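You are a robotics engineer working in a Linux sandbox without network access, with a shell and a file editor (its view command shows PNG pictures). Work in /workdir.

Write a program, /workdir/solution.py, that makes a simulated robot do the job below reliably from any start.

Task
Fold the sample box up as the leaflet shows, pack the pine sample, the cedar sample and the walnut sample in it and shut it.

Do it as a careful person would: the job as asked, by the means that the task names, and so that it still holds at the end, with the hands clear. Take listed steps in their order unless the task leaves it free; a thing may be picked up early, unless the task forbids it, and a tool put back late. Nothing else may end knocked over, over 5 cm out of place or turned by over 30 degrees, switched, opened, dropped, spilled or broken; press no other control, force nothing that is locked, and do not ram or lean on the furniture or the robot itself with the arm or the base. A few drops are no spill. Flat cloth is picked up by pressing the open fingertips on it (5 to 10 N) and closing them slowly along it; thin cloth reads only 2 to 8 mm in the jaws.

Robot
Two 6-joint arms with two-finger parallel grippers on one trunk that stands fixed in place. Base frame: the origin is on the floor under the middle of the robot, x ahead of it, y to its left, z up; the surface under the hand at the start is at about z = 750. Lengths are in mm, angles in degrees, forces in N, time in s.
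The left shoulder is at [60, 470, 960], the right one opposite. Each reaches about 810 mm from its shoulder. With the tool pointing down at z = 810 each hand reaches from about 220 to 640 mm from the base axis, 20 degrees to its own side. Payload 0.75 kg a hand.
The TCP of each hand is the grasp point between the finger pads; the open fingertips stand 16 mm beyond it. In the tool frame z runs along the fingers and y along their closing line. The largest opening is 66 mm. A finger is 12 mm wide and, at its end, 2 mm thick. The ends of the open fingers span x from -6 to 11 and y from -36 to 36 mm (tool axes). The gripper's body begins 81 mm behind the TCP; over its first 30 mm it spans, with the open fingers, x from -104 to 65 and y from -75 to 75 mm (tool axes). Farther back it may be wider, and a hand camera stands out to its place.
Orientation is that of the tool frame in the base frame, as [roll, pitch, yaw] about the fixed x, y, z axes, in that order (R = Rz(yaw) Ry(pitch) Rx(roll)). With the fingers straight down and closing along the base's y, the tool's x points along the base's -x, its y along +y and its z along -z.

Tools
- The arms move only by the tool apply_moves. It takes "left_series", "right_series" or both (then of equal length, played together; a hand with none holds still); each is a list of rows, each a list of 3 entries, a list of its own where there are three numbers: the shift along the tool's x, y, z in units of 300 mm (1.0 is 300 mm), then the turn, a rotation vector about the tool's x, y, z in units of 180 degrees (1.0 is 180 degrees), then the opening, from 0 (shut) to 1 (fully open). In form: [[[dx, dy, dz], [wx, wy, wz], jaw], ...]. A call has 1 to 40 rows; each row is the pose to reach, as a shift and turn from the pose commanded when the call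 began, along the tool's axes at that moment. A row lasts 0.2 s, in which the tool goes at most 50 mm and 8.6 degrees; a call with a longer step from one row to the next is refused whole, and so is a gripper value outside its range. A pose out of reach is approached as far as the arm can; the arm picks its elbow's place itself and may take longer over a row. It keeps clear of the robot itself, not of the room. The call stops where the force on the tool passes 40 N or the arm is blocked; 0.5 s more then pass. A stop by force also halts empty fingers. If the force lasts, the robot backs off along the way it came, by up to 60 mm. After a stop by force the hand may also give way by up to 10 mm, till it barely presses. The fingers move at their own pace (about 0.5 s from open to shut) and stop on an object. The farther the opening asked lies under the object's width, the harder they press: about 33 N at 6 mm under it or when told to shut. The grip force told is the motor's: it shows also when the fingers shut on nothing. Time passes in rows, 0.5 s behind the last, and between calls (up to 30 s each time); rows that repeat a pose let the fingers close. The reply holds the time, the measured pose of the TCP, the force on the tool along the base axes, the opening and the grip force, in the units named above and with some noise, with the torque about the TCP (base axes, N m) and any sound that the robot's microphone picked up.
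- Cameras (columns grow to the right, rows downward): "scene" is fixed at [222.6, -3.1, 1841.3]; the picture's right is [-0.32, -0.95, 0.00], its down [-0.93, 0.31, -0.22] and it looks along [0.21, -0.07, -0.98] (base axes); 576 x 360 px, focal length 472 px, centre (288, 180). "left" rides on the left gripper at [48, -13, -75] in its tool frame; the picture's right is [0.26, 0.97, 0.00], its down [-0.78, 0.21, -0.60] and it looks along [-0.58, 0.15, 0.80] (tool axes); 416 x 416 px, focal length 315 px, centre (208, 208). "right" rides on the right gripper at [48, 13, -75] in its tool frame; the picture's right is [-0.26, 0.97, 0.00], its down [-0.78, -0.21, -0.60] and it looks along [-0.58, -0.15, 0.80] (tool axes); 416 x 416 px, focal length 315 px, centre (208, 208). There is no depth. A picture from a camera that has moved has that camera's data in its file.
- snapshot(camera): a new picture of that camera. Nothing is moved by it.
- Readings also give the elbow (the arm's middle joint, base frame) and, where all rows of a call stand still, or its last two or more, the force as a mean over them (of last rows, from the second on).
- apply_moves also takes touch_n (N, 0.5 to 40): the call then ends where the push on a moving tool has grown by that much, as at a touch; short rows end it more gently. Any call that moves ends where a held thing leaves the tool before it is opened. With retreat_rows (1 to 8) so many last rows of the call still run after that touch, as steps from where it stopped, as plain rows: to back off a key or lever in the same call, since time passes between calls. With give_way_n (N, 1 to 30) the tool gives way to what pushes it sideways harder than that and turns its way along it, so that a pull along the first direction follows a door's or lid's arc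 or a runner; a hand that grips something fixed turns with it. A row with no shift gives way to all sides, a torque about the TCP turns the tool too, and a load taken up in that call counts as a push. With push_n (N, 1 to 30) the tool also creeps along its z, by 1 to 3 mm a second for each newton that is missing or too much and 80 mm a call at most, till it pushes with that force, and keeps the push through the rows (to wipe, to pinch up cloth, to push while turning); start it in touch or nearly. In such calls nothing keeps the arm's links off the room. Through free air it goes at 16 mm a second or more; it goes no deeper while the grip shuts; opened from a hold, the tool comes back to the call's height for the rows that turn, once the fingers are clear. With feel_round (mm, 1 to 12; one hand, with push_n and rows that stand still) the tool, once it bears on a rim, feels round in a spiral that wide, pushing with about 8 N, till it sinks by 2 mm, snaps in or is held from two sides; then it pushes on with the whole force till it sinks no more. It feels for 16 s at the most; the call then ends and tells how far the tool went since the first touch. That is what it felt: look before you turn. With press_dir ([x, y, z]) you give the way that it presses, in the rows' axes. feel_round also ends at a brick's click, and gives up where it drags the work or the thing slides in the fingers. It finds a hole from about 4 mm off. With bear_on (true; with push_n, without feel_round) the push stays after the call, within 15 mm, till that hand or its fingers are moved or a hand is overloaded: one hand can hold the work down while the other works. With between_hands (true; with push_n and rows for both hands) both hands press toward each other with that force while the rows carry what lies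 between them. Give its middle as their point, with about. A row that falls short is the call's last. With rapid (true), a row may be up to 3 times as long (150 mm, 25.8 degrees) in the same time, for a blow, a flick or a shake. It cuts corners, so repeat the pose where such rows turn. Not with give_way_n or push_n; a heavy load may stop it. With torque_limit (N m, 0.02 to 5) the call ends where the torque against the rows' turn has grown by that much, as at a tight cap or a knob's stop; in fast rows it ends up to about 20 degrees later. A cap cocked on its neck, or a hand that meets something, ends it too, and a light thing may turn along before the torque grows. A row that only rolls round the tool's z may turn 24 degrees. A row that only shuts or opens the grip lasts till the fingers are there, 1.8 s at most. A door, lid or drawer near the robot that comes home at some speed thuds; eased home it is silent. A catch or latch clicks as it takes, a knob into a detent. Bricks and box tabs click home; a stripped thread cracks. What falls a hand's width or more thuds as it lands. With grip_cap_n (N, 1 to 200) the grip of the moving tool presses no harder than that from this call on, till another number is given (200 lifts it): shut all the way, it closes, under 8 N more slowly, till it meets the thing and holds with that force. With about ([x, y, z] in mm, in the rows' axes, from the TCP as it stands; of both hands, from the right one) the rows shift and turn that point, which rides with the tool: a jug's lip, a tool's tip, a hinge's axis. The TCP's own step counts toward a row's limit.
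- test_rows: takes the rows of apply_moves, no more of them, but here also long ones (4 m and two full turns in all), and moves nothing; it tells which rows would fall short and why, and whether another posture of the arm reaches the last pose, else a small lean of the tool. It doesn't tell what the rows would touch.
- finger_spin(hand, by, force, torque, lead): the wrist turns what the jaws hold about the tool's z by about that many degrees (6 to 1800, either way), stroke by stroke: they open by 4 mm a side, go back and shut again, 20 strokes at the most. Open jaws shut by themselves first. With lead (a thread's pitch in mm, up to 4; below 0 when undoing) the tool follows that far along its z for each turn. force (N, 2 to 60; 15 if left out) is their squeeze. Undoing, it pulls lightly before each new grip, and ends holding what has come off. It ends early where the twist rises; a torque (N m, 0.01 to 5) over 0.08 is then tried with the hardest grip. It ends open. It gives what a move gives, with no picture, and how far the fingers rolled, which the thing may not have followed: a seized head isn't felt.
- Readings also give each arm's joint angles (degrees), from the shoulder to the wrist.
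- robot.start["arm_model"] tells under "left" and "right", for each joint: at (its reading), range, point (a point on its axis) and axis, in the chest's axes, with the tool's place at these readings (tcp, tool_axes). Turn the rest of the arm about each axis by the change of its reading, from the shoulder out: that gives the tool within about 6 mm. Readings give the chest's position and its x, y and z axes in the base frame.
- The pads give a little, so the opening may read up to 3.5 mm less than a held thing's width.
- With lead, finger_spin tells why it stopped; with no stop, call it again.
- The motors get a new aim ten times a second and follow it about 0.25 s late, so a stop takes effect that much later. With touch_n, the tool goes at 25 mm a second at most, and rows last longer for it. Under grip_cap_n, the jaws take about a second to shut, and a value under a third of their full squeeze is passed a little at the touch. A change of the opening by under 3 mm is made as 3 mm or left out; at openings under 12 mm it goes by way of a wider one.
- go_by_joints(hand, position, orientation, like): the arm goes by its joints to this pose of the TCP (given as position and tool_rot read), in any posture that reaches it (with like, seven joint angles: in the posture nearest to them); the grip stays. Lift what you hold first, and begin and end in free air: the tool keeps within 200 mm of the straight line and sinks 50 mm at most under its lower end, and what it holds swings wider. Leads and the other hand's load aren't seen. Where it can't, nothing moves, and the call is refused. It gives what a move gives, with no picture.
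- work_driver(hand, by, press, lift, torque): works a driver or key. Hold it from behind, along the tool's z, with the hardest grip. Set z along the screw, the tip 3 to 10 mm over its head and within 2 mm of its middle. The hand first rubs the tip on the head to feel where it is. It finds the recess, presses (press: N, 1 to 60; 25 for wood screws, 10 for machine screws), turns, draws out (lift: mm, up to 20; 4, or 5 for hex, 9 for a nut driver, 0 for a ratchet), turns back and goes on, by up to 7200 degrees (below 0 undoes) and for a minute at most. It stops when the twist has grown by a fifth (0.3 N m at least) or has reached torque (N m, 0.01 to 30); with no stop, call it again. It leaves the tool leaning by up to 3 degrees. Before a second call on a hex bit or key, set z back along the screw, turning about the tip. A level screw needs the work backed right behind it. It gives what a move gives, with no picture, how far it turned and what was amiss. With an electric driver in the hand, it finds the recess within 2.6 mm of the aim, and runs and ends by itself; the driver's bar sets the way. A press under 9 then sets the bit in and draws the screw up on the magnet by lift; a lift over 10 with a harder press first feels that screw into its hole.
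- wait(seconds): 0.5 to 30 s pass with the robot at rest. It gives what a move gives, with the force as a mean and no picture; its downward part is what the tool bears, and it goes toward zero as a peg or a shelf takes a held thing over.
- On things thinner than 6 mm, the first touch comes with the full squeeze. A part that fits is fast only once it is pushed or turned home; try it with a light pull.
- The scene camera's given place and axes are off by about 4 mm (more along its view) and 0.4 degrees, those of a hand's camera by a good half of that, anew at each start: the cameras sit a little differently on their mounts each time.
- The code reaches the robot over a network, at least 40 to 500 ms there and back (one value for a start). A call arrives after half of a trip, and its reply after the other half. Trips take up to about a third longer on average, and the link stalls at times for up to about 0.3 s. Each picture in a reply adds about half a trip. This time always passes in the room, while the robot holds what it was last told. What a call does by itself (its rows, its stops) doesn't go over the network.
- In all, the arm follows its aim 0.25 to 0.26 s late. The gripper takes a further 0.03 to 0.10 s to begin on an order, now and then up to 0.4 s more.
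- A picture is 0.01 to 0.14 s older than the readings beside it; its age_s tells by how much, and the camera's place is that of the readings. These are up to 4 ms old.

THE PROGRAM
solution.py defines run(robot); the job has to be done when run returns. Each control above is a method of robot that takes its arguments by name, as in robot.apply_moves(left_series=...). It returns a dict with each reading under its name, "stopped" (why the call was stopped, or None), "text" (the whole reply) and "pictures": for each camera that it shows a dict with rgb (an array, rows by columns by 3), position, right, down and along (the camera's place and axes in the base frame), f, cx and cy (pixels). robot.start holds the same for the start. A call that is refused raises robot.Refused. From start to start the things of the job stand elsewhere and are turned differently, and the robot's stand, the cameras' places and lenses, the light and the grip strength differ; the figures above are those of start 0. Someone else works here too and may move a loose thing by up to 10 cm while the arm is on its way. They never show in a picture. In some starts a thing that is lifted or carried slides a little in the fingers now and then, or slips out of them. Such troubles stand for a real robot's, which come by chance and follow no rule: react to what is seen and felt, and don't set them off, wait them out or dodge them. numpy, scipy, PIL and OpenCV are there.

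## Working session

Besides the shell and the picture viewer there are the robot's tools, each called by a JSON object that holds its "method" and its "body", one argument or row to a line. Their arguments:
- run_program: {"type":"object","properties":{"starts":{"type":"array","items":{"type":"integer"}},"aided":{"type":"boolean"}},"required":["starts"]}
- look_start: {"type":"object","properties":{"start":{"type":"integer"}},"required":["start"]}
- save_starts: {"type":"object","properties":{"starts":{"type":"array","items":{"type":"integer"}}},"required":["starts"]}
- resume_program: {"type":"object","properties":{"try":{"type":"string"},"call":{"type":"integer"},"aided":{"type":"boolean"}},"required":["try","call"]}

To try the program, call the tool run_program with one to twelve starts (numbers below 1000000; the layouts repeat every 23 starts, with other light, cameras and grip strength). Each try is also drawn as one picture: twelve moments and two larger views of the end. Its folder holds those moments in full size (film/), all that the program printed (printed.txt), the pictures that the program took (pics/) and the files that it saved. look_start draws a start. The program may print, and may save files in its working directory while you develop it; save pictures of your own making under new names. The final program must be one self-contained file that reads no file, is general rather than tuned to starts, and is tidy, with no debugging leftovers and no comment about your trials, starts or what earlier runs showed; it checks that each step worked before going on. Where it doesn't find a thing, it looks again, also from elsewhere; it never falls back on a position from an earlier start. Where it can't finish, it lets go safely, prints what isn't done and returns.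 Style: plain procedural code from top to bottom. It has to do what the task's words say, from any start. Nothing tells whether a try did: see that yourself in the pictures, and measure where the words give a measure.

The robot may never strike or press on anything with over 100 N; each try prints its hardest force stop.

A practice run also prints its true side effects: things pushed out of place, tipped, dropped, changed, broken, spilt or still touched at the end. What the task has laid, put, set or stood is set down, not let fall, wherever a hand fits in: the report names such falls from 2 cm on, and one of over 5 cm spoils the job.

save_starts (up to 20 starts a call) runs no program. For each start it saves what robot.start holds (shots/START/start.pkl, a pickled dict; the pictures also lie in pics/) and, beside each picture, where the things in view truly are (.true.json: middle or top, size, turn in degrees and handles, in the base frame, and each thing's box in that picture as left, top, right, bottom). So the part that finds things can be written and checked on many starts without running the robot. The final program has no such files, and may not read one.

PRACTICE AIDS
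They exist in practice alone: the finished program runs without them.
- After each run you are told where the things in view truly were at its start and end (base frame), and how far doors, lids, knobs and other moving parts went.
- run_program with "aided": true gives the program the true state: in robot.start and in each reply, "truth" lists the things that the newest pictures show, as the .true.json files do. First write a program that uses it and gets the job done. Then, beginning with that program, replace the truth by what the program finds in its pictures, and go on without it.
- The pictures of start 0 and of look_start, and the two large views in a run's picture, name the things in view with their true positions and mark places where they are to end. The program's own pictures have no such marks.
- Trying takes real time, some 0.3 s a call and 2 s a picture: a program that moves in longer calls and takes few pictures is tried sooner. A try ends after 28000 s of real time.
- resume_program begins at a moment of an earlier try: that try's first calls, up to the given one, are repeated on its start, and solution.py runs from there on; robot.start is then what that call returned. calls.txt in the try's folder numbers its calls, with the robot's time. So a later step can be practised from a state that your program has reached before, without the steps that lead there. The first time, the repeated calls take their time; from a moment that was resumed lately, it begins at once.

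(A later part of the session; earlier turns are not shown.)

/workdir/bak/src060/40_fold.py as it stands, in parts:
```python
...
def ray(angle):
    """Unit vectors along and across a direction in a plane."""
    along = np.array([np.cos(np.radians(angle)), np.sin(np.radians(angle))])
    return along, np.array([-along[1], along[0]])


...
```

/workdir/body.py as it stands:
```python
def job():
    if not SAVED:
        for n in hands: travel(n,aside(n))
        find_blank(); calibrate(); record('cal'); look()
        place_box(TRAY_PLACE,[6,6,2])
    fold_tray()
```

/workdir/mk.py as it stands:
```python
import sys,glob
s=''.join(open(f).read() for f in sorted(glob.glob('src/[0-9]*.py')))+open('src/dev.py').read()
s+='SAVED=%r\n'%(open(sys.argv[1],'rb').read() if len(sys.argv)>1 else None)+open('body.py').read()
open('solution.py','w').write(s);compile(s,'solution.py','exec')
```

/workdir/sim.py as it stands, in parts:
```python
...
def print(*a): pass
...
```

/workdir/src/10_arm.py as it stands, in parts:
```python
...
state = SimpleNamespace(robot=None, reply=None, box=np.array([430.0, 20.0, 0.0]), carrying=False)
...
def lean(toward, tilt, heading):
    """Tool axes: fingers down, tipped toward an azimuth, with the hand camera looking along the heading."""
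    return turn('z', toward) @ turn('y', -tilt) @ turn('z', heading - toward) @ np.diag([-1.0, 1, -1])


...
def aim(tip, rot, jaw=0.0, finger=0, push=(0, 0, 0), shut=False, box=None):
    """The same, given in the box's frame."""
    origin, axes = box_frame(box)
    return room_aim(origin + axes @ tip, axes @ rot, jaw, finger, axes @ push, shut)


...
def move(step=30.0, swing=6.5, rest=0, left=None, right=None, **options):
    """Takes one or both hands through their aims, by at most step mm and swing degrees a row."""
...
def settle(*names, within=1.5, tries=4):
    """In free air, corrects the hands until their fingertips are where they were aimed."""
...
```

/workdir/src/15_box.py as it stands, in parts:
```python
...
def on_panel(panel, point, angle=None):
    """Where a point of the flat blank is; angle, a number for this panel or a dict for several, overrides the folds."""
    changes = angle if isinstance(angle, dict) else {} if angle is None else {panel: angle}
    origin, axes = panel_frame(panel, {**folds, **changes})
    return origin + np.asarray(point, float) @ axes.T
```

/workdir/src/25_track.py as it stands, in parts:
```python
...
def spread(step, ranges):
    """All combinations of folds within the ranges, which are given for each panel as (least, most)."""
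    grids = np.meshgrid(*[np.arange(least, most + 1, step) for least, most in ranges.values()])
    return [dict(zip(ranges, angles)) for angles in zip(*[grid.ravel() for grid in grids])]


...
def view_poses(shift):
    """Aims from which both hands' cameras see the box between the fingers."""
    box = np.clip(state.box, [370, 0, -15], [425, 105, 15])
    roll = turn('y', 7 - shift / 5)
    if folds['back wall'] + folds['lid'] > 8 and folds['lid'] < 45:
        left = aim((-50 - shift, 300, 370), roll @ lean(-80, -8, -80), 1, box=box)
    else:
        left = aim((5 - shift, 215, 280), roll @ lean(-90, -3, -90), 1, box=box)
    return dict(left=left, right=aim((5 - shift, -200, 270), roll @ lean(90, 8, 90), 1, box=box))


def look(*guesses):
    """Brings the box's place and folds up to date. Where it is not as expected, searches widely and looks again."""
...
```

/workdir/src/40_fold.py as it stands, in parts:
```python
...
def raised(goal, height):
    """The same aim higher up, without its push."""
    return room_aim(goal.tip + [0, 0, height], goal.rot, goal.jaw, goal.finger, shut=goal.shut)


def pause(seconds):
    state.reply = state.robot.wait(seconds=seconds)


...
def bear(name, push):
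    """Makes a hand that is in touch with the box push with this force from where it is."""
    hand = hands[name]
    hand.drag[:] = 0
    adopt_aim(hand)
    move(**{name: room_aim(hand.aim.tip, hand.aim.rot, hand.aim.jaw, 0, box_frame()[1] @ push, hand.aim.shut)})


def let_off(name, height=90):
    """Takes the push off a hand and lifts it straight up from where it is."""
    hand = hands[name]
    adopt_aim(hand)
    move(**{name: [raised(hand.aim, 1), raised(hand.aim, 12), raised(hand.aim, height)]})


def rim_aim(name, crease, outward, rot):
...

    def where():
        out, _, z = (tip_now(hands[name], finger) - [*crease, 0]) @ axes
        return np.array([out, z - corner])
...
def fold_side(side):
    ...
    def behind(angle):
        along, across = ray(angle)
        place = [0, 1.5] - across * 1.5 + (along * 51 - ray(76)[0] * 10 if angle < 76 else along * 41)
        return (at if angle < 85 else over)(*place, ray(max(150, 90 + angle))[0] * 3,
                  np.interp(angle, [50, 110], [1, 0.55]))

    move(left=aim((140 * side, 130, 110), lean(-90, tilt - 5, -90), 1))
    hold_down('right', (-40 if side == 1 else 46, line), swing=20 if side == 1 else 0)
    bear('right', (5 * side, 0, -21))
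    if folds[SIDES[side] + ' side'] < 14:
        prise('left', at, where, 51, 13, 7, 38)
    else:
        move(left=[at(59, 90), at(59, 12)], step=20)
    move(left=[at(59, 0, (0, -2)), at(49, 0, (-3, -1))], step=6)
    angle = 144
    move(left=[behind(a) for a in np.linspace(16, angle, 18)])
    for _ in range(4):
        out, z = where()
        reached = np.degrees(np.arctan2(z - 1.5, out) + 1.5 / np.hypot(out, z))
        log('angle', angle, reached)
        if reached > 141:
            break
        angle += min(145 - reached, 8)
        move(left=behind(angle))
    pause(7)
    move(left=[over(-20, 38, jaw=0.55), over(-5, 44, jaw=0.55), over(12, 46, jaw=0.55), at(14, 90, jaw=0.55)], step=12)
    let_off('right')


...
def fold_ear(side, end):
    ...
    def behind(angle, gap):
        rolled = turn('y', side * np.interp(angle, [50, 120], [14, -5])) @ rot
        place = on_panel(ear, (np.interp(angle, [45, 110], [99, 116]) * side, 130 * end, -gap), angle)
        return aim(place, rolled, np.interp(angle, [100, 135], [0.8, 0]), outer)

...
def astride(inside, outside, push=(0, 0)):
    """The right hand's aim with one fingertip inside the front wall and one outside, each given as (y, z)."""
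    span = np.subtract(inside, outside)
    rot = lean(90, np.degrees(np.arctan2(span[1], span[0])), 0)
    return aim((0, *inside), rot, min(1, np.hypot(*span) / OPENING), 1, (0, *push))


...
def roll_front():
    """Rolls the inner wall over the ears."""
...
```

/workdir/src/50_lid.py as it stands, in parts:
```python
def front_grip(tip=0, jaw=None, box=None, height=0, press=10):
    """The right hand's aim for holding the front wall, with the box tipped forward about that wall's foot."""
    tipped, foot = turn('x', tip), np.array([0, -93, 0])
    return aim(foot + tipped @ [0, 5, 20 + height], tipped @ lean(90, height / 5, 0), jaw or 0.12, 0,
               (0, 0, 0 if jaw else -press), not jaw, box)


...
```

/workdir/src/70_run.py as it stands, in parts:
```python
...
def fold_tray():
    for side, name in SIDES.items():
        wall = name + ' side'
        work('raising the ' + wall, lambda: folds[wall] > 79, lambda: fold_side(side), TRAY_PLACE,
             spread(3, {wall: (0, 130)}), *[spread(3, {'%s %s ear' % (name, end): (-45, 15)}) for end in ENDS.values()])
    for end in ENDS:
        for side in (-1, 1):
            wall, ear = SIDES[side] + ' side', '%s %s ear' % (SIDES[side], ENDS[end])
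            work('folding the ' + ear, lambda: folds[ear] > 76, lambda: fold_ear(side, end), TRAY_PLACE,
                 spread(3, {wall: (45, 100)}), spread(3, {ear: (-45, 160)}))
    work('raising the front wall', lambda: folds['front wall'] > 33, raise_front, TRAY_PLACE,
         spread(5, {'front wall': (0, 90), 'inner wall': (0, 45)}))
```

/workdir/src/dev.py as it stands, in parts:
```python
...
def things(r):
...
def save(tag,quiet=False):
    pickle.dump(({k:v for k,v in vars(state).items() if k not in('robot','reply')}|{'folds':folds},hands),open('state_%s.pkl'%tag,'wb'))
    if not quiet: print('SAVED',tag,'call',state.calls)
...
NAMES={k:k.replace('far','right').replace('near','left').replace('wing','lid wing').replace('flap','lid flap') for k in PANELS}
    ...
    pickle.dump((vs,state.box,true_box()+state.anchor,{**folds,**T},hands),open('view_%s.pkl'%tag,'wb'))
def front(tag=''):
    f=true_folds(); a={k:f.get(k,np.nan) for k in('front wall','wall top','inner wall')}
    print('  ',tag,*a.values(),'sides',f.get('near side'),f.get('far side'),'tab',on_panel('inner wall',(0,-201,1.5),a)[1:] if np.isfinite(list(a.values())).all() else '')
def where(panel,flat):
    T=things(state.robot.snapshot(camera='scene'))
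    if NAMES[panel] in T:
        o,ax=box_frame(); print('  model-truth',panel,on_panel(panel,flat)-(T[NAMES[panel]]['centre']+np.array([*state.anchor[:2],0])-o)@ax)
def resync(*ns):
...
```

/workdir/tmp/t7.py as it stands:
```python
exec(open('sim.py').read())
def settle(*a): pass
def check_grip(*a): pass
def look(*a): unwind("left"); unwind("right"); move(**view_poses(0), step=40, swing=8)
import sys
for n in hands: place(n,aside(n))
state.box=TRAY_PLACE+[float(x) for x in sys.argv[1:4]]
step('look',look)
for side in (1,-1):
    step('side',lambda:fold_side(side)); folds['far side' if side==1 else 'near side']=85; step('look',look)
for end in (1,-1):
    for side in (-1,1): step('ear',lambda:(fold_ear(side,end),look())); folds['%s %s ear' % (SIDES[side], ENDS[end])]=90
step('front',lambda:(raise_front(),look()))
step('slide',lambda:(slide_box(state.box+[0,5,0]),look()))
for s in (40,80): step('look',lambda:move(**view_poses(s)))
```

{"method": "run_program", "body": {
  "starts": [9,22,14],
  "aided": true
}}

```text
start 9: the program ran to its end; ended at 399 s after 218 calls; force stops 0; side effects: none; picture: runs/063_start9/film.png
truly, at the start (base frame, mm): sample box middle [429.0, -27.0, 751.0], turned 6.0 degrees; pine sample middle [336.0, -298.0, 763.0], turned -63.0 degrees; sample box inside top [429.0, -26.0, 753.0], turned 6.0 degrees; cedar sample middle [478.0, -308.0, 763.0], turned -90.0 degrees; walnut sample middle [557.0, -262.0, 763.0], turned -119.0 degrees; sample box left side middle [318.0, -39.0, 751.0], turned to 0.0 degrees (shut 90.0, open 0.0); sample box left back ear middle [306.0, 77.0, 751.0], turned to 0.0 degrees (shut 90.0, open 0.0); sample box back wall middle [417.0, 89.0, 751.0], turned to -0.0 degrees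 (shut 90.0, open 0.0); sample box left front ear middle [330.0, -156.0, 751.0], turned to -0.0 degrees (shut 90.0, open 0.0); sample box left lid wing middle [304.0, 194.0, 751.0], turned to 0.0 degrees (shut 90.0, open 0.0); sample box front wall middle [441.0, -144.0, 751.0], turned to -0.0 degrees (shut 90.0, open 0.0); sample box lid middle [406.0, 201.0, 751.0], turned to 0.0 degrees (shut 90.0, open 0.0); sample box right side middle [541.0, -16.0, 751.0], turned to 0.0 degrees (shut 90.0, open 0.0); sample box right back ear middle [529.0, 100.0, 751.0], turned to 0.0 degrees (shut 90.0, open 0.0); sample box wall top middle [444.0, -173.0, 751.0], turned to -0.0 degrees (shut 90.0, open 0.0); sample box inner wall middle [447.0, -201.0, 751.0], turned to 0.0 degrees (shut 90.0, open 0.0)
truly, at the end (base frame, mm): sample box middle [415.0, 82.0, 751.0], turned 3.0 degrees; pine sample middle [336.0, -298.0, 763.0], turned -63.0 degrees; sample box inside top [415.0, 83.0, 753.0], turned 3.0 degrees; cedar sample middle [478.0, -308.0, 763.0], turned -90.0 degrees; walnut sample middle [557.0, -262.0, 763.0], turned -119.0 degrees; sample box inner wall middle [421.0, -53.0, 819.0], turned to 23.9 degrees (shut 90.0, open 0.0); sample box wall top middle [421.0, -47.0, 792.0], turned to 7.9 degrees (shut 90.0, open 0.0); sample box front wall middle [420.0, -27.0, 770.0], turned to 47.0 degrees (shut 90.0, open 0.0); sample box right front ear middle [480.0, -1.0, 781.0], turned to 95.7 degrees (shut 90.0, open 0.0); sample box left front ear middle [359.0, -10.0, 780.0], turned to 88.4 degrees (shut 90.0, open 0.0); sample box lid middle [405.0, 311.0, 752.0], turned to -0.0 degrees (shut 90.0, open 0.0); sample box right back ear middle [473.0, 172.0,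 781.0], turned to 91.3 degrees (shut 90.0, open 0.0); sample box left back ear middle [351.0, 166.0, 780.0], turned to 92.9 degrees (shut 90.0, open 0.0); sample box back wall middle [410.0, 199.0, 752.0], turned to 0.0 degrees (shut 90.0, open 0.0); sample box right lid wing middle [507.0, 319.0, 752.0], turned to 0.0 degrees (shut 90.0, open 0.0); sample box left lid wing middle [303.0, 310.0, 752.0], turned to 0.1 degrees (shut 90.0, open 0.0)
truly, parts that move: sample box left side turns from 90 (shut) to 0 (open) degrees: 0 at the start, 0 to 143.4 on the way, 84.6 at the end; sample box left back ear turns from 90 (shut) to 0 (open) degrees: 0 at the start, -20 to 157.5 on the way, 92.9 at the end; sample box back wall turns from 90 (shut) to 0 (open) degrees: -0 at the start, -0.5 to 3.2 on the way, 0 at the end; sample box left front ear turns from 90 (shut) to 0 (open) degrees: -0 at the start, -20 to 149.7 on the way, 88.4 at the end; sample box left lid wing turns from 90 (shut) to 0 (open) degrees: 0 at the start, 0 to 0.1 on the way, 0.1 at the end; sample box front wall turns from 90 (shut) to 0 (open) degrees: -0 at the start, -0.1 to 85.7 on the way, 47 at the end; sample box lid turns from 90 (shut) to 0 (open) degrees: 0 at the start, -0.3 to 0.1 on the way, -0 at the end; sample box right side turns from 90 (shut) to 0 (open) degrees: 0 at the start, 0 to 137.9 on the way, 81.4 at the end
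31  0.95 429,-25,6  
40  0.93 427,44,4  
49  0.93 421,94,1  
58  0.94 415,86,1  
78 rtfs 0.93 414,88,2  fs=82
98 rtns 0.91 411,83,2  ns=83 nfe=-8 nbe=-8
120 ftnbe 0.91 411,84,3  nbe=91
138 ftfbe 0.90 415,84,4  fbe=90
160 ftnfe 0.91 413,83,3  nfe=48
179 ftnfe 0.91 412,83,3  nfe=90
196 ftffe 0.90 414,82,2  ffe=96
218 rtfw 0.88 414,82,3  fw=47 iw=16

start 22: the program ran to its end; ended at 377 s after 196 calls; force stops 0; side effects: none; picture: runs/063_start22/film.png
truly, at the start (base frame, mm): sample box middle [415.0, 30.0, 751.0], turned -28.0 degrees; pine sample middle [391.0, -268.0, 763.0], turned -98.0 degrees; sample box inside top [416.0, 32.0, 753.0], turned -28.0 degrees; cedar sample middle [481.0, -254.0, 763.0], turned -55.0 degrees; walnut sample middle [583.0, -164.0, 763.0], turned -83.0 degrees; sample box left side middle [316.0, 83.0, 751.0], turned to 0.0 degrees (shut 90.0, open 0.0); sample box left front ear middle [262.0, -21.0, 751.0], turned to -0.0 degrees (shut 90.0, open 0.0); sample box front wall middle [361.0, -74.0, 751.0], turned to -0.0 degrees (shut 90.0, open 0.0); sample box left back ear middle [371.0, 186.0, 751.0], turned to 0.0 degrees (shut 90.0, open 0.0); sample box back wall middle [470.0, 134.0, 751.0], turned to -0.0 degrees (shut 90.0, open 0.0); sample box wall top middle [347.0, -99.0, 751.0], turned to -0.0 degrees (shut 90.0, open 0.0); sample box inner wall middle [334.0, -124.0, 751.0], turned to 0.0 degrees (shut 90.0, open 0.0); sample box right side middle [515.0, -22.0, 751.0], turned to 0.0 degrees (shut 90.0, open 0.0); sample box right front ear middle [460.0, -126.0, 751.0], turned to -0.0 degrees (shut 90.0, open 0.0); sample box right back ear middle [569.0, 81.0, 751.0], turned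 to 0.0 degrees (shut 90.0, open 0.0); sample box left lid wing middle [434.0, 284.0, 751.0], turned to 0.0 degrees (shut 90.0, open 0.0)
truly, at the end (base frame, mm): sample box middle [416.0, 77.0, 751.0], turned -2.0 degrees; pine sample middle [391.0, -268.0, 763.0], turned -98.0 degrees; sample box inside top [416.0, 78.0, 753.0], turned -2.0 degrees; cedar sample middle [481.0, -254.0, 763.0], turned -55.0 degrees; walnut sample middle [583.0, -164.0, 763.0], turned -83.0 degrees; sample box inner wall middle [412.0, -59.0, 818.0], turned to 30.0 degrees (shut 90.0, open 0.0); sample box wall top middle [412.0, -53.0, 791.0], turned to 4.4 degrees (shut 90.0, open 0.0); sample box front wall middle [413.0, -33.0, 770.0], turned to 45.7 degrees (shut 90.0, open 0.0); sample box right front ear middle [475.0, -14.0, 781.0], turned to 88.9 degrees (shut 90.0, open 0.0); sample box left front ear middle [354.0, -12.0, 779.0], turned to 86.3 degrees (shut 90.0, open 0.0); sample box lid middle [423.0, 306.0, 752.0], turned to -0.4 degrees (shut 90.0, open 0.0); sample box right back ear middle [481.0, 161.0, 781.0], turned to 93.5 degrees (shut 90.0, open 0.0); sample box left back ear middle [358.0, 166.0, 779.0], turned to 91.4 degrees (shut 90.0, open 0.0); sample box back wall middle [420.0, 194.0, 752.0], turned to 0.3 degrees (shut 90.0, open 0.0); sample box right lid wing middle [525.0, 306.0, 752.0], turned to 0.1 degrees (shut 90.0, open 0.0); sample box left lid wing middle [321.0, 312.0, 752.0], turned to 0.1 degrees (shut 90.0, open 0.0)
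truly, parts that move: sample box left side turns from 90 (shut) to 0 (open) degrees: 0 at the start, 0 to 144.4 on the way, 85 at the end; sample box left front ear turns from 90 (shut) to 0 (open) degrees: -0 at the start, -22.8 to 146.5 on the way, 86.3 at the end; sample box front wall turns from 90 (shut) to 0 (open) degrees: -0 at the start, -0.1 to 83.2 on the way, 45.7 at the end; sample box left back ear turns from 90 (shut) to 0 (open) degrees: 0 at the start, -22.8 to 155.1 on the way, 91.4 at the end; sample box back wall turns from 90 (shut) to 0 (open) degrees: -0 at the start, -0.2 to 2.6 on the way, 0.3 at the end; sample box wall top turns from 90 (shut) to 0 (open) degrees: -0 at the start, -0 to 13.6 on the way, 4.4 at the end; sample box inner wall turns from 90 (shut) to 0 (open) degrees: 0 at the start, 0 to 58.4 on the way, 30 at the end; sample box right side turns from 90 (shut) to 0 (open) degrees: 0 at the start, 0 to 138.1 on the way, 81.4 at the end
31  0.94 416,28,-28  
40  0.93 426,73,-15  
49  0.93 426,95,-5  
58  0.94 418,87,-1  
78 rtfs 0.93 415,86,-1  fs=81
98 rtns 0.91 416,81,-1  ns=83 nfe=-9 nbe=-9
118 ftnbe 0.91 416,81,-1  nbe=91
134 ftfbe 0.90 417,80,-0  fbe=92
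154 ftnfe 0.90 412,75,-3  nfe=88
174 ftffe 0.90 416,75,-2  ffe=91
196 rtfw 0.88 417,75,-2  nfe=91(86) fw=46 iw=18

start 14: the program ran to its end; ended at 37 s after 27 calls; force stops 0; side effects: none; picture: runs/063_start14/film.png
truly, at the start (base frame, mm): sample box middle [453.0, 42.0, 751.0], turned 19.0 degrees; pine sample middle [371.0, -297.0, 763.0], turned -70.0 degrees; sample box inside top [452.0, 44.0, 753.0], turned 19.0 degrees; cedar sample middle [467.0, -294.0, 763.0], turned -62.0 degrees; walnut sample middle [588.0, -279.0, 763.0], turned -114.0 degrees; sample box left side middle [346.0, 6.0, 751.0], turned to 0.0 degrees (shut 90.0, open 0.0); sample box left back ear middle [309.0, 117.0, 751.0], turned to 0.0 degrees (shut 90.0, open 0.0); sample box left front ear middle [384.0, -105.0, 751.0], turned to -0.0 degrees (shut 90.0, open 0.0); sample box back wall middle [415.0, 153.0, 751.0], turned to -0.0 degrees (shut 90.0, open 0.0); sample box left lid wing middle [281.0, 230.0, 751.0], turned to 0.0 degrees (shut 90.0, open 0.0); sample box front wall middle [490.0, -69.0, 751.0], turned to -0.0 degrees (shut 90.0, open 0.0); sample box wall top middle [499.0, -96.0, 751.0], turned to -0.0 degrees (shut 90.0, open 0.0); sample box inner wall middle [509.0, -123.0, 751.0], turned to 0.0 degrees (shut 90.0, open 0.0); sample box lid middle [379.0, 259.0, 751.0], turned to 0.0 degrees (shut 90.0, open 0.0); sample box right side middle [559.0, 78.0, 751.0], turned to 0.0 degrees (shut 90.0, open 0.0); sample box right back ear middle [521.0, 189.0, 751.0], turned to 0.0 degrees (shut 90.0, open 0.0)
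truly, at the end (base frame, mm): sample box middle [453.0, 42.0, 751.0], turned 19.0 degrees; pine sample middle [371.0, -297.0, 763.0], turned -70.0 degrees; cedar sample middle [467.0, -294.0, 763.0], turned -62.0 degrees; walnut sample middle [588.0, -279.0, 763.0], turned -114.0 degrees; sample box lid flap middle [344.0, 361.0, 751.0], turned to 0.0 degrees (shut 90.0, open 0.0); sample box lid middle [379.0, 259.0, 751.0], turned to 0.0 degrees (shut 90.0, open 0.0); sample box right lid wing middle [474.0, 295.0, 751.0], turned to 0.0 degrees (shut 90.0, open 0.0); sample box left lid wing middle [281.0, 230.0, 751.0], turned to 0.0 degrees (shut 90.0, open 0.0); sample box back wall middle [415.0, 153.0, 751.0], turned to -0.0 degrees (shut 90.0, open 0.0); sample box right back ear middle [521.0, 189.0, 751.0], turned to 0.0 degrees (shut 90.0, open 0.0); sample box left back ear middle [309.0, 117.0, 751.0], turned to 0.0 degrees (shut 90.0, open 0.0); sample box front wall middle [490.0, -69.0, 751.0], turned to -0.0 degrees (shut 90.0, open 0.0)
truly, parts that move: sample box left side turns from 90 (shut) to 0 (open) degrees: 0 at the start, 0 to 0 on the way, 0 at the end; sample box left back ear turns from 90 (shut) to 0 (open) degrees: 0 at the start, 0 to 0 on the way, 0 at the end; sample box left front ear turns from 90 (shut) to 0 (open) degrees: -0 at the start, -0 to -0 on the way, -0 at the end; sample box back wall turns from 90 (shut) to 0 (open) degrees: -0 at the start, -0 to -0 on the way, -0 at the end; sample box left lid wing turns from 90 (shut) to 0 (open) degrees: 0 at the start, 0 to 0 on the way, 0 at the end; sample box front wall turns from 90 (shut) to 0 (open) degrees: -0 at the start, -0 to -0 on the way, -0 at the end; sample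 box wall top turns from 90 (shut) to 0 (open) degrees: -0 at the start, -0 to -0 on the way, -0 at the end; sample box inner wall turns from 90 (shut) to 0 (open) degrees: 0 at the start, 0 to 0 on the way, 0 at the end
FAILED 27 ['job', 'look', 'move', 'joints_for'] Trouble("a pose is out of the right arm's reach")
```

```bash
cd /workdir; awk '/== 138 /{f=1} /== 179 /{f=0} f' runs/063_start9/log.txt | grep -E 'fold_ear|bear|take_side' | cut -c1-200; echo; awk '/== 134 /{f=1} /== 154 /{f=0} f' runs/063_start22/log.txt | grep -E 'fold_ear|bear' | cut -c1-200
```

```text
#139 242s take_side | l [-90 48 147] e[-0.9 1.6 -3.2] F[2 -1 3] 4 w41.8/0
#140 245s take_side | l [-90 47 94] e[-1.1 0.5 -1.3] F[1 0 4] 4 w41.8/0
#141 246s take_side | l [-92 47 21] e[-2.4 1.3 -0.9] F[0 -1 4] 4 w41.8/0
#146 251s take_side | l [-89 45 23] e[-0.3 -1.1 1. ] F[-2 1 -1] 2 w1.8/33
#147 252s bear | l [-89 46 23] e[0.1 0.7 -0.5] F[0 0 12] 12 w1.8/33
#148 254s fold_ear | l* [-89 46 23] e[0.1 0.7 -0.5] F[-1 0 12] 12 w1.8/33 | r [-111 -128 82] e[-2.4 -0.9 -0.8] F[1 0 3] 3 w52.8/0
#149 255s fold_ear | l* [-89 46 23] e[0.1 0.7 -0.5] F[-1 0 12] 12 w1.8/33 | r [-110 -128 12] e[-1.9 -0.8 -0.4] F[2 2 4] 4 w52.8/0
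#150 259s fold_ear | l* [-89 46 23] e[0.2 0.7 -0.5] F[-1 0 11] 11 w1.8/33 | r [-65 -52 33] e[1.7 -0.4 0.2] F[7 5 0] 9 w0.0/26
#152 269s fold_ear | l* [-88 46 22] e[0.3 0.7 -0.6] F[0 0 12] 12 w1.8/33 | r [-51 -112 93] e[0.1 -2.5 -0.3] F[0 0 -4] 4 w0.0/26
#153 270s bear | l [-89 45 23] e[-0.1 -0.4 0.3] F[-2 1 0] 2 w1.8/33
#161 284s take_side | l [-90 48 149] e[-0.7 2. -1.5] F[1 0 3] 3 w43.0/0
#162 287s take_side | l [-90 47 93] e[-0.5 1.2 -2.4] F[2 1 3] 4 w43.0/0
#163 288s take_side | l [-91 48 19] e[-1.9 1.9 -2.6] F[1 0 3] 3 w43.0/0
#165 290s take_side | l [-88 45 22] e[0.9 -0.9 0. ] F[3 -4 0] 5 w1.8/34
#166 291s bear | l [-88 46 22] e[-0.3 1. -0.4] F[1 -1 8] 8 w1.8/33
#167 294s fold_ear | l* [-88 46 22] e[-0.4 1.2 -0.4] F[1 0 8] 8 w1.8/33 | r [-67 -128 85] e[-0.8 -0.5 -0.8] F[0 -1 4] 4 w52.0/0
#168 295s fold_ear | l* [-88 46 22] e[-0.4 1.2 -0.4] F[1 0 8] 8 w1.8/33 | r [-68 -128 15] e[-1.8 -0.1 -1.3] F[1 0 3] 3 w52.0/0
#169 299s fold_ear | l* [-88 46 22] e[-0.5 1.3 -0.4] F[0 -1 9] 9 w1.8/33 | r [-63 -53 34] e[3.6 -1. 1.9] F[-1 -4 1] 4 w0.0/26
#171 309s fold_ear | l* [-88 46 22] e[-0.6 1.4 -0.4] F[1 0 9] 9 w1.8/33 | r [-49 -112 93] e[2.3 -2.2 -0.8] F[0 1 -6] 6 w0.0/26
#172 310s bear | l [-88 47 22] e[0.6 0. 0.1] F[0 2 0] 2 w1.8/33

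#141 263s bear | l [-90 45 22] e[-0.3 0.4 -0.7] F[0 2 11] 11 w1.9/33
#142 265s fold_ear | l* [-90 45 22] e[-0.3 0.4 -0.7] F[0 1 12] 12 w1.9/33 | r [-109 -126 81] e[-0.6 1. -1.4] F[1 0 3] 4 w52.7/0
#143 266s fold_ear | l* [-90 45 22] e[-0.3 0.4 -0.7] F[0 0 11] 11 w1.9/34 | r [-110 -128 12] e[-1.1 -0.3 -0.7] F[2 1 3] 4 w52.7/0
#144 270s fold_ear | l* [-93 44 22] e[-3.2 -0.5 -0.7] F[0 0 10] 10 w1.9/33 | r [-57 -52 36] e[10.3 -0.5 3.5] F[-5 -9 3] 11 w0.0/26
#146 280s fold_ear | l* [-93 44 22] e[-2.7 -0.6 -0.7] F[0 0 13] 13 w1.9/33 | r [-48 -111 91] e[2.7 -0.9 -2.2] F[0 -1 -5] 5 w0.0/26
#147 282s bear | l [-93 43 22] e[-0.3 -0.2 0.2] F[-2 3 0] 3 w1.9/33
```

```bash
cd /workdir; python3 - <<'E'
s=open('src/40_fold.py').read()
s=s.replace("    angle = 144\n","    angle = 146 + side\n").replace("if reached > 141:","if reached > 143 + side:").replace("angle += min(145 - reached, 8)","angle += min(147 + side - reached, 8)")
s=s.replace("130 * end","127 * end")
open('src/40_fold.py','w').write(s)
s=open('src/25_track.py').read()
s=s.replace("[370, 0, -15], [425, 105, 15]","[370, 0, -12], [420, 96, 5]")
open('src/25_track.py','w').write(s)
s=open('src/dev.py').read()
a=s.index('def front('); b=s.index('def where(')
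s=s[:a]+'''def front(tag=''):
    T={}
    for c in('scene','left','right'): T.update(things(state.robot.r.snapshot(camera=c))); state.calls+=1
    f={k:T[v]['now'] for k,v in NAMES.items() if v in T}; b=T.get('sample box')
    a={k:f.get(k,np.nan) for k in('front wall','wall top','inner wall')}
    print('  ',tag,state.calls,*a.values(),'ears',f.get('near front ear'),f.get('far front ear'),'sides',f.get('near side'),f.get('far side'),'tab',on_panel('inner wall',(0,-201,1.5),a)[1:] if np.isfinite(list(a.values())).all() else '','moved',np.array([*b['centre'][:2],b['yaw']])+state.anchor-state.box if b else '')
'''+s[b:]
open('src/dev.py','w').write(s)
open('body.py','w').write('''def job():
    state.verbose=True
    roll_front(); front('rolled'); save('rolled')
    top = aim((-68, -86, 56), lean(-5, 42, -90), push=(0, 0, -4))
    let_off('left', 75)
    move(left=[aim((-70, 30, 80), lean(0, 28, -90)), aim((-72, -40, 68), top.rot), raised(top, 10)]); settle('left')
    move(left=top, step=4)
    bear('left', (0, 0, -12)); front('12N')
    move(right=astride((-80, 18), (-94, 18), (0, -3)), rest=2)
    move(right=astride((-84, 18), (-92, 18), (0, -3)), rest=2); front('pinched')
    bear('left', (0, 0, -32)); pause(1); front('32N')
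    move(right=[astride((-84, z), (-92, z), (0, -force)) for z, force in ((18, 10), (14, 16), (12, 12))], step=3); front('pressed')
    move(right=astride((-80, 15), (-95, 15)), rest=2)
    pause(2); front('eased')
    let_off('left', 25)
    move(left=[aim((-72, -40, 80), top.rot), aim((-70, 30, 100), lean(0, 28, -90))])
    move(right=[astride((-74, 18), (-102, 18)), front_grip(jaw=0.5, height=50)]); front('free')
    state.verbose=False
    look(spread(5, {'front wall': (30, 110), 'inner wall': (20, 95)}))
''')
E
python3 mk.py runs/063_start9/state_218.pkl
```

```text
(no output)
```

{"method": "resume_program", "body": {
  "try": "063_start9",
  "call": 218,
  "aided": true
}}

```text
start 9: the program ran to its end; ended at 431 s after 28 calls; force stops 1, the hardest at 43 N; side effects: sample box roll is still touched; sample box inner is still touched; picture: runs/064_start9/film.png
truly, at the start (base frame, mm): sample box middle [429.0, -27.0, 751.0], turned 6.0 degrees; pine sample middle [336.0, -298.0, 763.0], turned -63.0 degrees; sample box inside top [429.0, -26.0, 753.0], turned 6.0 degrees; cedar sample middle [478.0, -308.0, 763.0], turned -90.0 degrees; walnut sample middle [557.0, -262.0, 763.0], turned -119.0 degrees; sample box left side middle [318.0, -39.0, 751.0], turned to 0.0 degrees (shut 90.0, open 0.0); sample box left back ear middle [306.0, 77.0, 751.0], turned to 0.0 degrees (shut 90.0, open 0.0); sample box back wall middle [417.0, 89.0, 751.0], turned to -0.0 degrees (shut 90.0, open 0.0); sample box left front ear middle [330.0, -156.0, 751.0], turned to -0.0 degrees (shut 90.0, open 0.0); sample box left lid wing middle [304.0, 194.0, 751.0], turned to 0.0 degrees (shut 90.0, open 0.0); sample box front wall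 middle [441.0, -144.0, 751.0], turned to -0.0 degrees (shut 90.0, open 0.0); sample box lid middle [406.0, 201.0, 751.0], turned to 0.0 degrees (shut 90.0, open 0.0); sample box right side middle [541.0, -16.0, 751.0], turned to 0.0 degrees (shut 90.0, open 0.0); sample box right back ear middle [529.0, 100.0, 751.0], turned to 0.0 degrees (shut 90.0, open 0.0); sample box wall top middle [444.0, -173.0, 751.0], turned to -0.0 degrees (shut 90.0, open 0.0); sample box inner wall middle [447.0, -201.0, 751.0], turned to 0.0 degrees (shut 90.0, open 0.0)
truly, at the end (base frame, mm): sample box middle [416.0, 85.0, 752.0], turned 4.0 degrees; pine sample middle [336.0, -298.0, 763.0], turned -63.0 degrees; sample box inside top [416.0, 87.0, 753.0], turned 4.0 degrees; cedar sample middle [478.0, -308.0, 763.0], turned -90.0 degrees; walnut sample middle [557.0, -262.0, 763.0], turned -119.0 degrees; sample box wall top middle [422.0, -3.0, 805.0], turned to 37.0 degrees (shut 90.0, open 0.0); sample box inner wall middle [420.0, 23.0, 800.0], turned to 69.6 degrees (shut 90.0, open 0.0); sample box front wall middle [422.0, -6.0, 777.0], turned to 90.7 degrees (shut 90.0, open 0.0); sample box left front ear middle [363.0, -5.0, 779.0], turned to 92.4 degrees (shut 90.0, open 0.0); sample box left side middle [328.0, 79.0, 777.0], turned to 85.1 degrees (shut 90.0, open 0.0); sample box right side middle [505.0, 91.0, 777.0], turned to 83.8 degrees (shut 90.0, open 0.0); sample box right back ear middle [471.0, 177.0, 780.0], turned to 91.3 degrees (shut 90.0, open 0.0); sample box left back ear middle [350.0, 168.0, 779.0], turned to 92.8 degrees (shut 90.0, open 0.0); sample box back wall middle [408.0, 202.0, 752.0], turned to 0.1 degrees (shut 90.0, open 0.0);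 sample box lid middle [400.0, 314.0, 752.0], turned to -0.1 degrees (shut 90.0, open 0.0); leaflet middle [725.0, 142.0, 883.0], turned -85.0 degrees
truly, parts that move: sample box left side turns from 90 (shut) to 0 (open) degrees: 0 at the start, 0 to 143.4 on the way, 85.1 at the end; sample box left back ear turns from 90 (shut) to 0 (open) degrees: 0 at the start, -20 to 157.5 on the way, 92.8 at the end; sample box back wall turns from 90 (shut) to 0 (open) degrees: -0 at the start, -0.5 to 3.2 on the way, 0.1 at the end; sample box left front ear turns from 90 (shut) to 0 (open) degrees: -0 at the start, -20 to 149.7 on the way, 92.4 at the end; sample box left lid wing turns from 90 (shut) to 0 (open) degrees: 0 at the start, 0 to 0.1 on the way, 0.1 at the end; sample box front wall turns from 90 (shut) to 0 (open) degrees: -0 at the start, -0.1 to 93.2 on the way, 90.7 at the end; sample box lid turns from 90 (shut) to 0 (open) degrees: 0 at the start, -0.3 to 0.1 on the way, -0.1 at the end; sample box right side turns from 90 (shut) to 0 (open) degrees: 0 at the start, 0 to 137.9 on the way, 83.8 at the end
#219 401s hold_down | l [-3 68 99] e[-2.8 -0.1 -1.3] F[1 0 3] 3 w0.0/25
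#220 403s hold_down | l [-4 71 2] e[-4.3 3.1 -3.3] F[-2 1 10] 10 w0.0/25
#221 404s bear | l [-4 71 1] e[0. 0.1 -0.3] F[5 -4 16] 17 w0.0/25
#222 408s roll_front | l* [-4 71 1] e[-0.1 0.1 -0.3] F[5 -4 16] 17 w0.0/24 | r [-1 -173 71] e[-1.3 -0.9 0.7] F[2 0 4] 4 w65.8/0
#223 412s roll_front | l* [-4 71 1] e[-0.1 0.3 -0.4] F[4 -3 15] 16 w0.0/25 | r [1 -78 70] e[0.8 -3.7 -1.9] F[-11 -11 2] 16 w65.5/0
#224 413s roll_front | l* [-4 72 1] e[-0. 0.5 -0.4] F[3 -3 16] 17 w0.0/25 | r [2 -65 57] e[2.3 -2.2 2.9] F[-9 -10 9] 16 w65.8/0
#225 415s roll_front | l* [-4 73 1] e[0.4 1.6 -0.9] F[4 -3 16] 17 w0.0/25 | r [5 -63 54] e[5.1 7.5 32.3] F[-16 -19 28] 37 w26.4/4
   rolled 228 92.3 41.0 52.7 ears 107.5 107.3 sides 82.6 82.5 tab [-33.5  52.2] moved [1.8 1.6 0.3]
SAVED rolled call 228
#229 418s let_off | l [-4 73 77] e[0.2 -0.2 1.1] F[0 -2 -6] 6 w0.0/25 | r* [6 -62 54] e[5.5 7.9 32.2] F[-13 -16 27] 34 w26.4/5
#230 420s job | l [-69 -86 66] e[-0.9 0.2 0.5] F[-2 9 1] 10 w0.0/25 | r* [6 -62 54] e[5.8 8.1 32.3] F[-12 -13 26] 32 w26.5/5
#231 422s job | l [-70 -86 55] e[-1.5 -0.3 -0.7] F[-1 1 9] 9 w0.0/25 | r* [6 -62 54] e[6. 8.1 32.2] F[-11 -13 26] 31 w26.5/5
#232 423s bear | l [-69 -86 55] e[0.1 0.4 -0.3] F[2 -4 11] 12 w0.0/24 | r* [6 -62 54] e[6. 8.4 32.2] F[-12 -15 26] 33 w26.6/5
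   12N 235 92.0 45.4 49.0 ears 108.0 107.9 sides 83.5 83.5 tab [-33.5  51.5] moved [2.8 2.6 0.3]
#236 424s job | l* [-70 -87 56] e[-0.2 -0.9 0.4] F[2 -3 10] 11 w0.0/25 | r [6 -64 52] e[5.9 15.9 34.3] F[-12 -14 23] 29 w23.4/30
#237 426s job | l* [-70 -87 56] e[-0.2 -1. 0.5] F[1 3 10] 11 w0.0/25 | r [6 -65 52] e[6.1 19. 34.1] F[3 4 27] 28 w22.6/28
   pinched 240 91.6 28.9 75.7 ears 104.1 None sides 84.3 84.3 tab [-37.1  44.2] moved [2.8 2.6 0.3]
#241 428s bear | l [-70 -87 55] e[0.2 0.1 -0.5] F[7 -12 29] 32 w0.0/25 | r* [6 -67 51] e[6.3 16.9 33.4] F[5 6 28] 29 w20.5/32
   32N 245 91.1 31.9 77.9 ears 102.3 None sides 85.5 85.5 tab [-38.6  40. ] moved [2.8 2.6 0.3]
#246 431s job | l* [-70 -87 56] e[-0.1 -0.2 0.1] F[-1 -1 1] 2 w0.0/25 | r [6 -63 52] e[6. 21.4 40.3] F[12 14 3] 18 w28.0/0 stopped in row 5 (right hand): the force on the tool passed its limit at 43 N (the readings are from after the stop); the commanded pose is now the me
FAILED 246 ['job', 'move', 'send'] Trouble('a move was stopped: stopped in row 5 (right hand): the force on the tool passed its limit at 43 N (the readings
```

```bash
cd /workdir; for s in 9 22; do grep -B1 -E '^angle' runs/063_start$s/log.txt | grep -v '^--' | cut -c1-200; done; grep -E 'roll_front|lock_front' runs/062_start14/log.txt | cut -c1-200
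```

```text
#70 103s fold_side | l [57 6 32] e[2.5 1.2 2.3] F[12 -5 -1] 13 w36.0/2 | r* [-44 5 4] e[-3.1 -0.4 -0.4] F[-6 1 19] 20 w0.0/26
angle 144 139.0980489260463
#71 104s fold_side | l [56 6 30] e[4.6 1.2 4. ] F[9 -3 5] 11 w35.9/1 | r* [-44 5 4] e[-3.1 -0.4 -0.5] F[-4 2 19] 20 w0.0/26
angle 149.9019510739537 141.23343263455104
#90 148s fold_side | l [-56 -28 32] e[-1.9 -2.7 2.4] F[-9 7 9] 15 w35.8/2 | r* [40 -30 4] e[-1.5 -3.4 -0.2] F[8 5 18] 21 w0.0/26
angle 144 138.03434979414874
#91 148s fold_side | l [-54 -28 29] e[-2.3 -2.8 3.5] F[-11 9 12] 19 w36.0/2 | r* [40 -30 4] e[-1.4 -3.5 -0.3] F[8 4 18] 21 w0.0/26
angle 150.96565020585126 143.2724542983414
#70 113s fold_side | l [56 5 34] e[1.8 0.4 5.1] F[11 -4 2] 11 w35.4/0 | r* [-44 1 3] e[-2.6 -1.2 -0.4] F[-2 5 18] 19 w0.0/23
angle 144 136.84711553765624
#71 114s fold_side | l [56 6 30] e[4.7 0.7 5.7] F[5 -1 8] 10 w35.4/0 | r* [-44 1 3] e[-2.6 -1.2 -0.4] F[-3 5 19] 20 w0.0/23
angle 152 141.43093494356782
#90 159s fold_side | l [-56 -27 33] e[-1.7 -2.2 3.4] F[-10 6 8] 14 w36.2/1 | r* [44 -33 3] e[0.4 -5. -0.6] F[7 2 19] 20 w0.0/25
angle 144 137.24168714293398
#91 160s fold_side | l [-53 -28 30] e[-2.3 -2.6 5.4] F[-11 8 13] 19 w36.5/2 | r* [44 -33 3] e[0.4 -5.1 -0.6] F[7 4 18] 20 w0.0/25
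angle 151.75831285706602 142.0537137176102
#199 358s roll_front | l* [-3 71 5] e[-0.1 0.2 -0.1] F[5 -4 16] 17 w0.0/23 | r [-2 -173 70] e[-1.6 -1.1 0.5] F[2 1 3] 3 w66.0/0
#200 362s roll_front | l* [-3 71 4] e[-0.1 0.5 -0.2] F[4 -3 16] 17 w0.0/23 | r [1 -80 69] e[0.5 -6.2 -2.5] F[-9 -15 2] 18 w65.3/0
#201 363s roll_front | l* [-3 72 4] e[0.3 1.3 -0.4] F[4 -2 16] 16 w0.0/23 | r [1 -64 59] e[0.8 -1.2 4.8] F[-10 -14 11] 20 w65.6/0
#202 365s roll_front | l* [-2 74 4] e[0.8 2.9 -0.5] F[4 -3 17] 17 w0.0/22 | r [3 -60 58] e[3. 9.6 36.2] F[-14 -21 29] 38 w24.2/0
#204 370s lock_front | l [-69 -85 66] e[-0.7 0.6 0.2] F[-2 7 3] 7 w0.0/23 | r* [3 -59 57] e[3.3 10.8 35.4] F[-9 -15 27] 32 w24.9/0
#205 371s lock_front | l [-69 -87 54] e[-1.4 -1.1 -2.3] F[0 2 5] 5 w0.0/23 | r* [3 -59 57] e[3.4 10.9 35.3] F[-10 -15 27] 32 w24.9/0
#207 374s lock_front | l* [-72 -88 52] e[-2.9 -0.7 -1.9] F[1 2 8] 8 w0.0/22 | r [4 -59 58] e[3.7 20.8 39.5] F[-9 -11 20] 25 w14.7/3
#208 375s lock_front | l* [-73 -88 52] e[-3.3 -1.3 -1.9] F[0 -1 9] 9 w0.0/22 | r [4 -61 57] e[3.8 22.7 39.3] F[6 12 23] 27 w9.2/5
#211 379s lock_front | l* [-73 -89 52] e[-0.4 -0.5 0.1] F[-1 1 1] 1 w0.0/23 | r [3 -62 59] e[3.4 21.5 46.9] F[-9 -13 2] 15 w7.5/0 stopped in row 5 (right hand): the force on the tool passed its limit 
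```

```bash
cd /workdir; python3 - <<'E'
s=open('src/40_fold.py').read()
s=s.replace("    angle = 146 + side\n","    angle = 158\n").replace("if reached > 143 + side:","if reached > 154.5 + 1.5 * side:").replace("angle += min(147 + side - reached, 8)","angle += min(158 + 1.5 * side - reached, 8)")
s=s.replace("ray(max(150, 90 + angle))[0] * 3,","ray(max(150, 90 + angle))[0] * np.interp(angle, [125, 150], [3, 10]),")
open('src/40_fold.py','w').write(s)
s=open('src/70_run.py').read()
s=s.replace("(-45, 15)","(-60, 15)").replace("(-45, 160)","(-60, 160)").replace("(45, 100)","(45, 110)")
open('src/70_run.py','w').write(s)
open('body.py','w').write('''def job():
    fold_tray()
    state.verbose=True
    roll_front(); front('rolled'); save('rolled')
''')
E
python3 tmp/t7.py 0 0 0 | grep ^side; python3 mk.py runs/063_start9/state_58.pkl
```

```text
side: l[reach 582 j5 51..93 j4 43 j6 82 plat 205 xmax 573 zbody 41 card 39] r[reach 567 j5 29..93 j4 30 j6 68 plat 109 xmax 382 zbody 33 card 32] hands 30 arms 89 rows 115
side: l[reach 488 j5 16..92 j4 56 j6 98 plat 23 xmax 387 zbody 53 card 56] r[reach 572 j5 40..93 j4 30 j6 54 plat 189 xmax 474 zbody 35 card 25] hands 15 arms 65 rows 118 [ 22.   5. 153.] [-42. -25.  38.] [ 46. -25.   5.]
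```

{"method": "resume_program", "body": {
  "try": "063_start9",
  "call": 58,
  "aided": true
}}

```text
start 9: the program ran to its end; ended at 378 s after 152 calls; force stops 0; side effects: sample box is still touched; sample box inner is still touched; picture: runs/065_start9/film.png
truly, at the start (base frame, mm): sample box middle [429.0, -27.0, 751.0], turned 6.0 degrees; pine sample middle [336.0, -298.0, 763.0], turned -63.0 degrees; sample box inside top [429.0, -26.0, 753.0], turned 6.0 degrees; cedar sample middle [478.0, -308.0, 763.0], turned -90.0 degrees; walnut sample middle [557.0, -262.0, 763.0], turned -119.0 degrees; sample box left side middle [318.0, -39.0, 751.0], turned to 0.0 degrees (shut 90.0, open 0.0); sample box left back ear middle [306.0, 77.0, 751.0], turned to 0.0 degrees (shut 90.0, open 0.0); sample box back wall middle [417.0, 89.0, 751.0], turned to -0.0 degrees (shut 90.0, open 0.0); sample box left front ear middle [330.0, -156.0, 751.0], turned to -0.0 degrees (shut 90.0, open 0.0); sample box left lid wing middle [304.0, 194.0, 751.0], turned to 0.0 degrees (shut 90.0, open 0.0); sample box front wall middle [441.0, -144.0, 751.0], turned to -0.0 degrees (shut 90.0, open 0.0); sample box lid middle [406.0, 201.0, 751.0], turned to 0.0 degrees (shut 90.0, open 0.0); sample box right side middle [541.0, -16.0, 751.0], turned to 0.0 degrees (shut 90.0, open 0.0); sample box right back ear middle [529.0, 100.0, 751.0], turned to 0.0 degrees (shut 90.0, open 0.0); sample box wall top middle [444.0, -173.0, 751.0], turned to -0.0 degrees (shut 90.0, open 0.0); sample box inner wall middle [447.0, -201.0, 751.0], turned to 0.0 degrees (shut 90.0, open 0.0)
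truly, at the end (base frame, mm): sample box middle [416.0, 78.0, 751.0], turned 1.0 degrees; pine sample middle [336.0, -298.0, 763.0], turned -63.0 degrees; sample box inside top [416.0, 80.0, 753.0], turned 1.0 degrees; cedar sample middle [478.0, -308.0, 763.0], turned -90.0 degrees; walnut sample middle [557.0, -262.0, 763.0], turned -119.0 degrees; sample box inner wall middle [417.0, 4.0, 780.0], turned to 57.0 degrees (shut 90.0, open 0.0); sample box front wall middle [417.0, -14.0, 777.0], turned to 88.6 degrees (shut 90.0, open 0.0); sample box wall top middle [417.0, -11.0, 802.0], turned to 96.6 degrees (shut 90.0, open 0.0); sample box back wall middle [414.0, 195.0, 751.0], turned to 0.1 degrees (shut 90.0, open 0.0); sample box left back ear middle [357.0, 164.0, 777.0], turned to 94.0 degrees (shut 90.0, open 0.0); sample box right back ear middle [472.0, 167.0, 777.0], turned to 90.7 degrees (shut 90.0, open 0.0); sample box left side middle [329.0, 77.0, 777.0], turned to 90.0 degrees (shut 90.0, open 0.0); sample box right side middle [502.0, 79.0, 777.0], turned to 90.4 degrees (shut 90.0, open 0.0); sample box lid middle [413.0, 307.0, 752.0], turned to -0.1 degrees (shut 90.0, open 0.0); sample box left lid wing middle [311.0, 309.0, 752.0], turned to 0.0 degrees (shut 90.0, open 0.0); sample box right lid wing middle [515.0, 312.0, 752.0], turned to 0.1 degrees (shut 90.0, open 0.0)
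truly, parts that move: sample box left side turns from 90 (shut) to 0 (open) degrees: 0 at the start, 0 to 159.8 on the way, 90 at the end; sample box left back ear turns from 90 (shut) to 0 (open) degrees: 0 at the start, -74.7 to 159.2 on the way, 94 at the end; sample box back wall turns from 90 (shut) to 0 (open) degrees: -0 at the start, -0.2 to 3.2 on the way, 0.1 at the end; sample box left front ear turns from 90 (shut) to 0 (open) degrees: -0 at the start, -74.8 to 148 on the way, 89.5 at the end; sample box left lid wing turns from 90 (shut) to 0 (open) degrees: 0 at the start, 0 to 0.1 on the way, 0 at the end; sample box front wall turns from 90 (shut) to 0 (open) degrees: -0 at the start, -0.1 to 90.8 on the way, 88.6 at the end; sample box lid turns from 90 (shut) to 0 (open) degrees: 0 at the start, -0.2 to 0.2 on the way, -0.1 at the end; sample box right side turns from 90 (shut) to 0 (open) degrees: 0 at the start, 0 to 160.7 on the way, 90.4 at the end
79 rtfs 0.92 413,86,2  fs=96 ffe=-44 fbe=-43
99 rtns 0.92 411,83,1  ns=94 nfe=-42 nbe=-40
118 ftnbe 0.91 413,81,2  ns=85 nfe=-22 nbe=92
138 ftfbe 0.91 416,79,2  fs=92 ffe=-22 fbe=89
158 ftnfe 0.90 414,76,1  nfe=89
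178 ftffe 0.90 415,78,0  ffe=96
200 rtfw 0.88 415,78,1  fw=46 iw=18
#201 364s hold_down | l [-3 70 100] e[-3. 1.8 -0.4] F[1 -1 3] 3 w0.0/26
#202 366s hold_down | l [-5 71 1] e[-5.2 3. -3.7] F[-5 4 11] 12 w0.0/26
#203 368s bear | l [-5 71 1] e[-0.1 0.2 -0.3] F[-2 -1 15] 15 w0.0/26
#204 371s roll_front | l* [-5 71 1] e[-0.2 0.3 -0.3] F[-1 1 16] 16 w0.0/26 | r [-2 -173 69] e[-1.6 -1.3 -0.9] F[2 1 3] 4 w66.0/0
#205 375s roll_front | l* [-6 71 1] e[-0.3 0.5 -0.4] F[0 0 17] 17 w0.0/26 | r [1 -78 71] e[0.7 -4.1 -1.4] F[-9 -11 4] 15 w65.8/0
#206 376s roll_front | l* [-5 72 1] e[-0.2 0.6 -0.4] F[0 -1 17] 17 w0.0/26 | r [2 -66 55] e[2.3 -2.7 1.3] F[-8 -10 7] 15 w66.0/0
#207 378s roll_front | l* [-6 72 1] e[-0.3 0.6 -0.4] F[0 -2 17] 17 w0.0/26 | r [-1 -69 22] e[-0.8 1.2 -0.1] F[-7 -8 4] 11 w25.4/1
   rolled 210 88.6 96.6 57.0 ears 89.5 89.5 sides 90.0 90.4 tab [-61.9   6.4] moved [1.  0.5 0.2]
SAVED rolled call 210
```

```bash
cd /workdir; cat > body.py <<'E'
def job():
    state.verbose=True
    top = aim((-68, -86, 56), lean(-5, 42, -90), push=(0, 0, -4))
    move(right=astride((-80, 18), (-94, 18), (0, -3)), rest=2); front('half')
    move(right=astride((-84, 18), (-92, 18), (0, -3)), rest=2); front('pinched')
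    let_off('left', 75)
    move(left=[aim((-70, 30, 80), lean(0, 28, -90)), aim((-72, -40, 68), top.rot), raised(top, 10)]); settle('left')
    move(left=top, step=4)
    for f in (10,16,22,28):
        bear('left', (0, 0, -f)); pause(1); front('%dN'%f)
    move(right=astride((-80, 15), (-95, 15)), rest=2)
    pause(2); front('eased')
    let_off('left', 25)
    move(left=[aim((-72, -40, 80), top.rot), aim((-70, 30, 100), lean(0, 28, -90))])
    move(right=[astride((-74, 18), (-102, 18)), front_grip(jaw=0.5, height=50)]); front('free')
    state.verbose=False
    look(spread(5, {'front wall': (30, 110), 'inner wall': (20, 95)}))
E
python3 mk.py runs/065_start9/state_rolled.pkl
```

```text
(no output)
```

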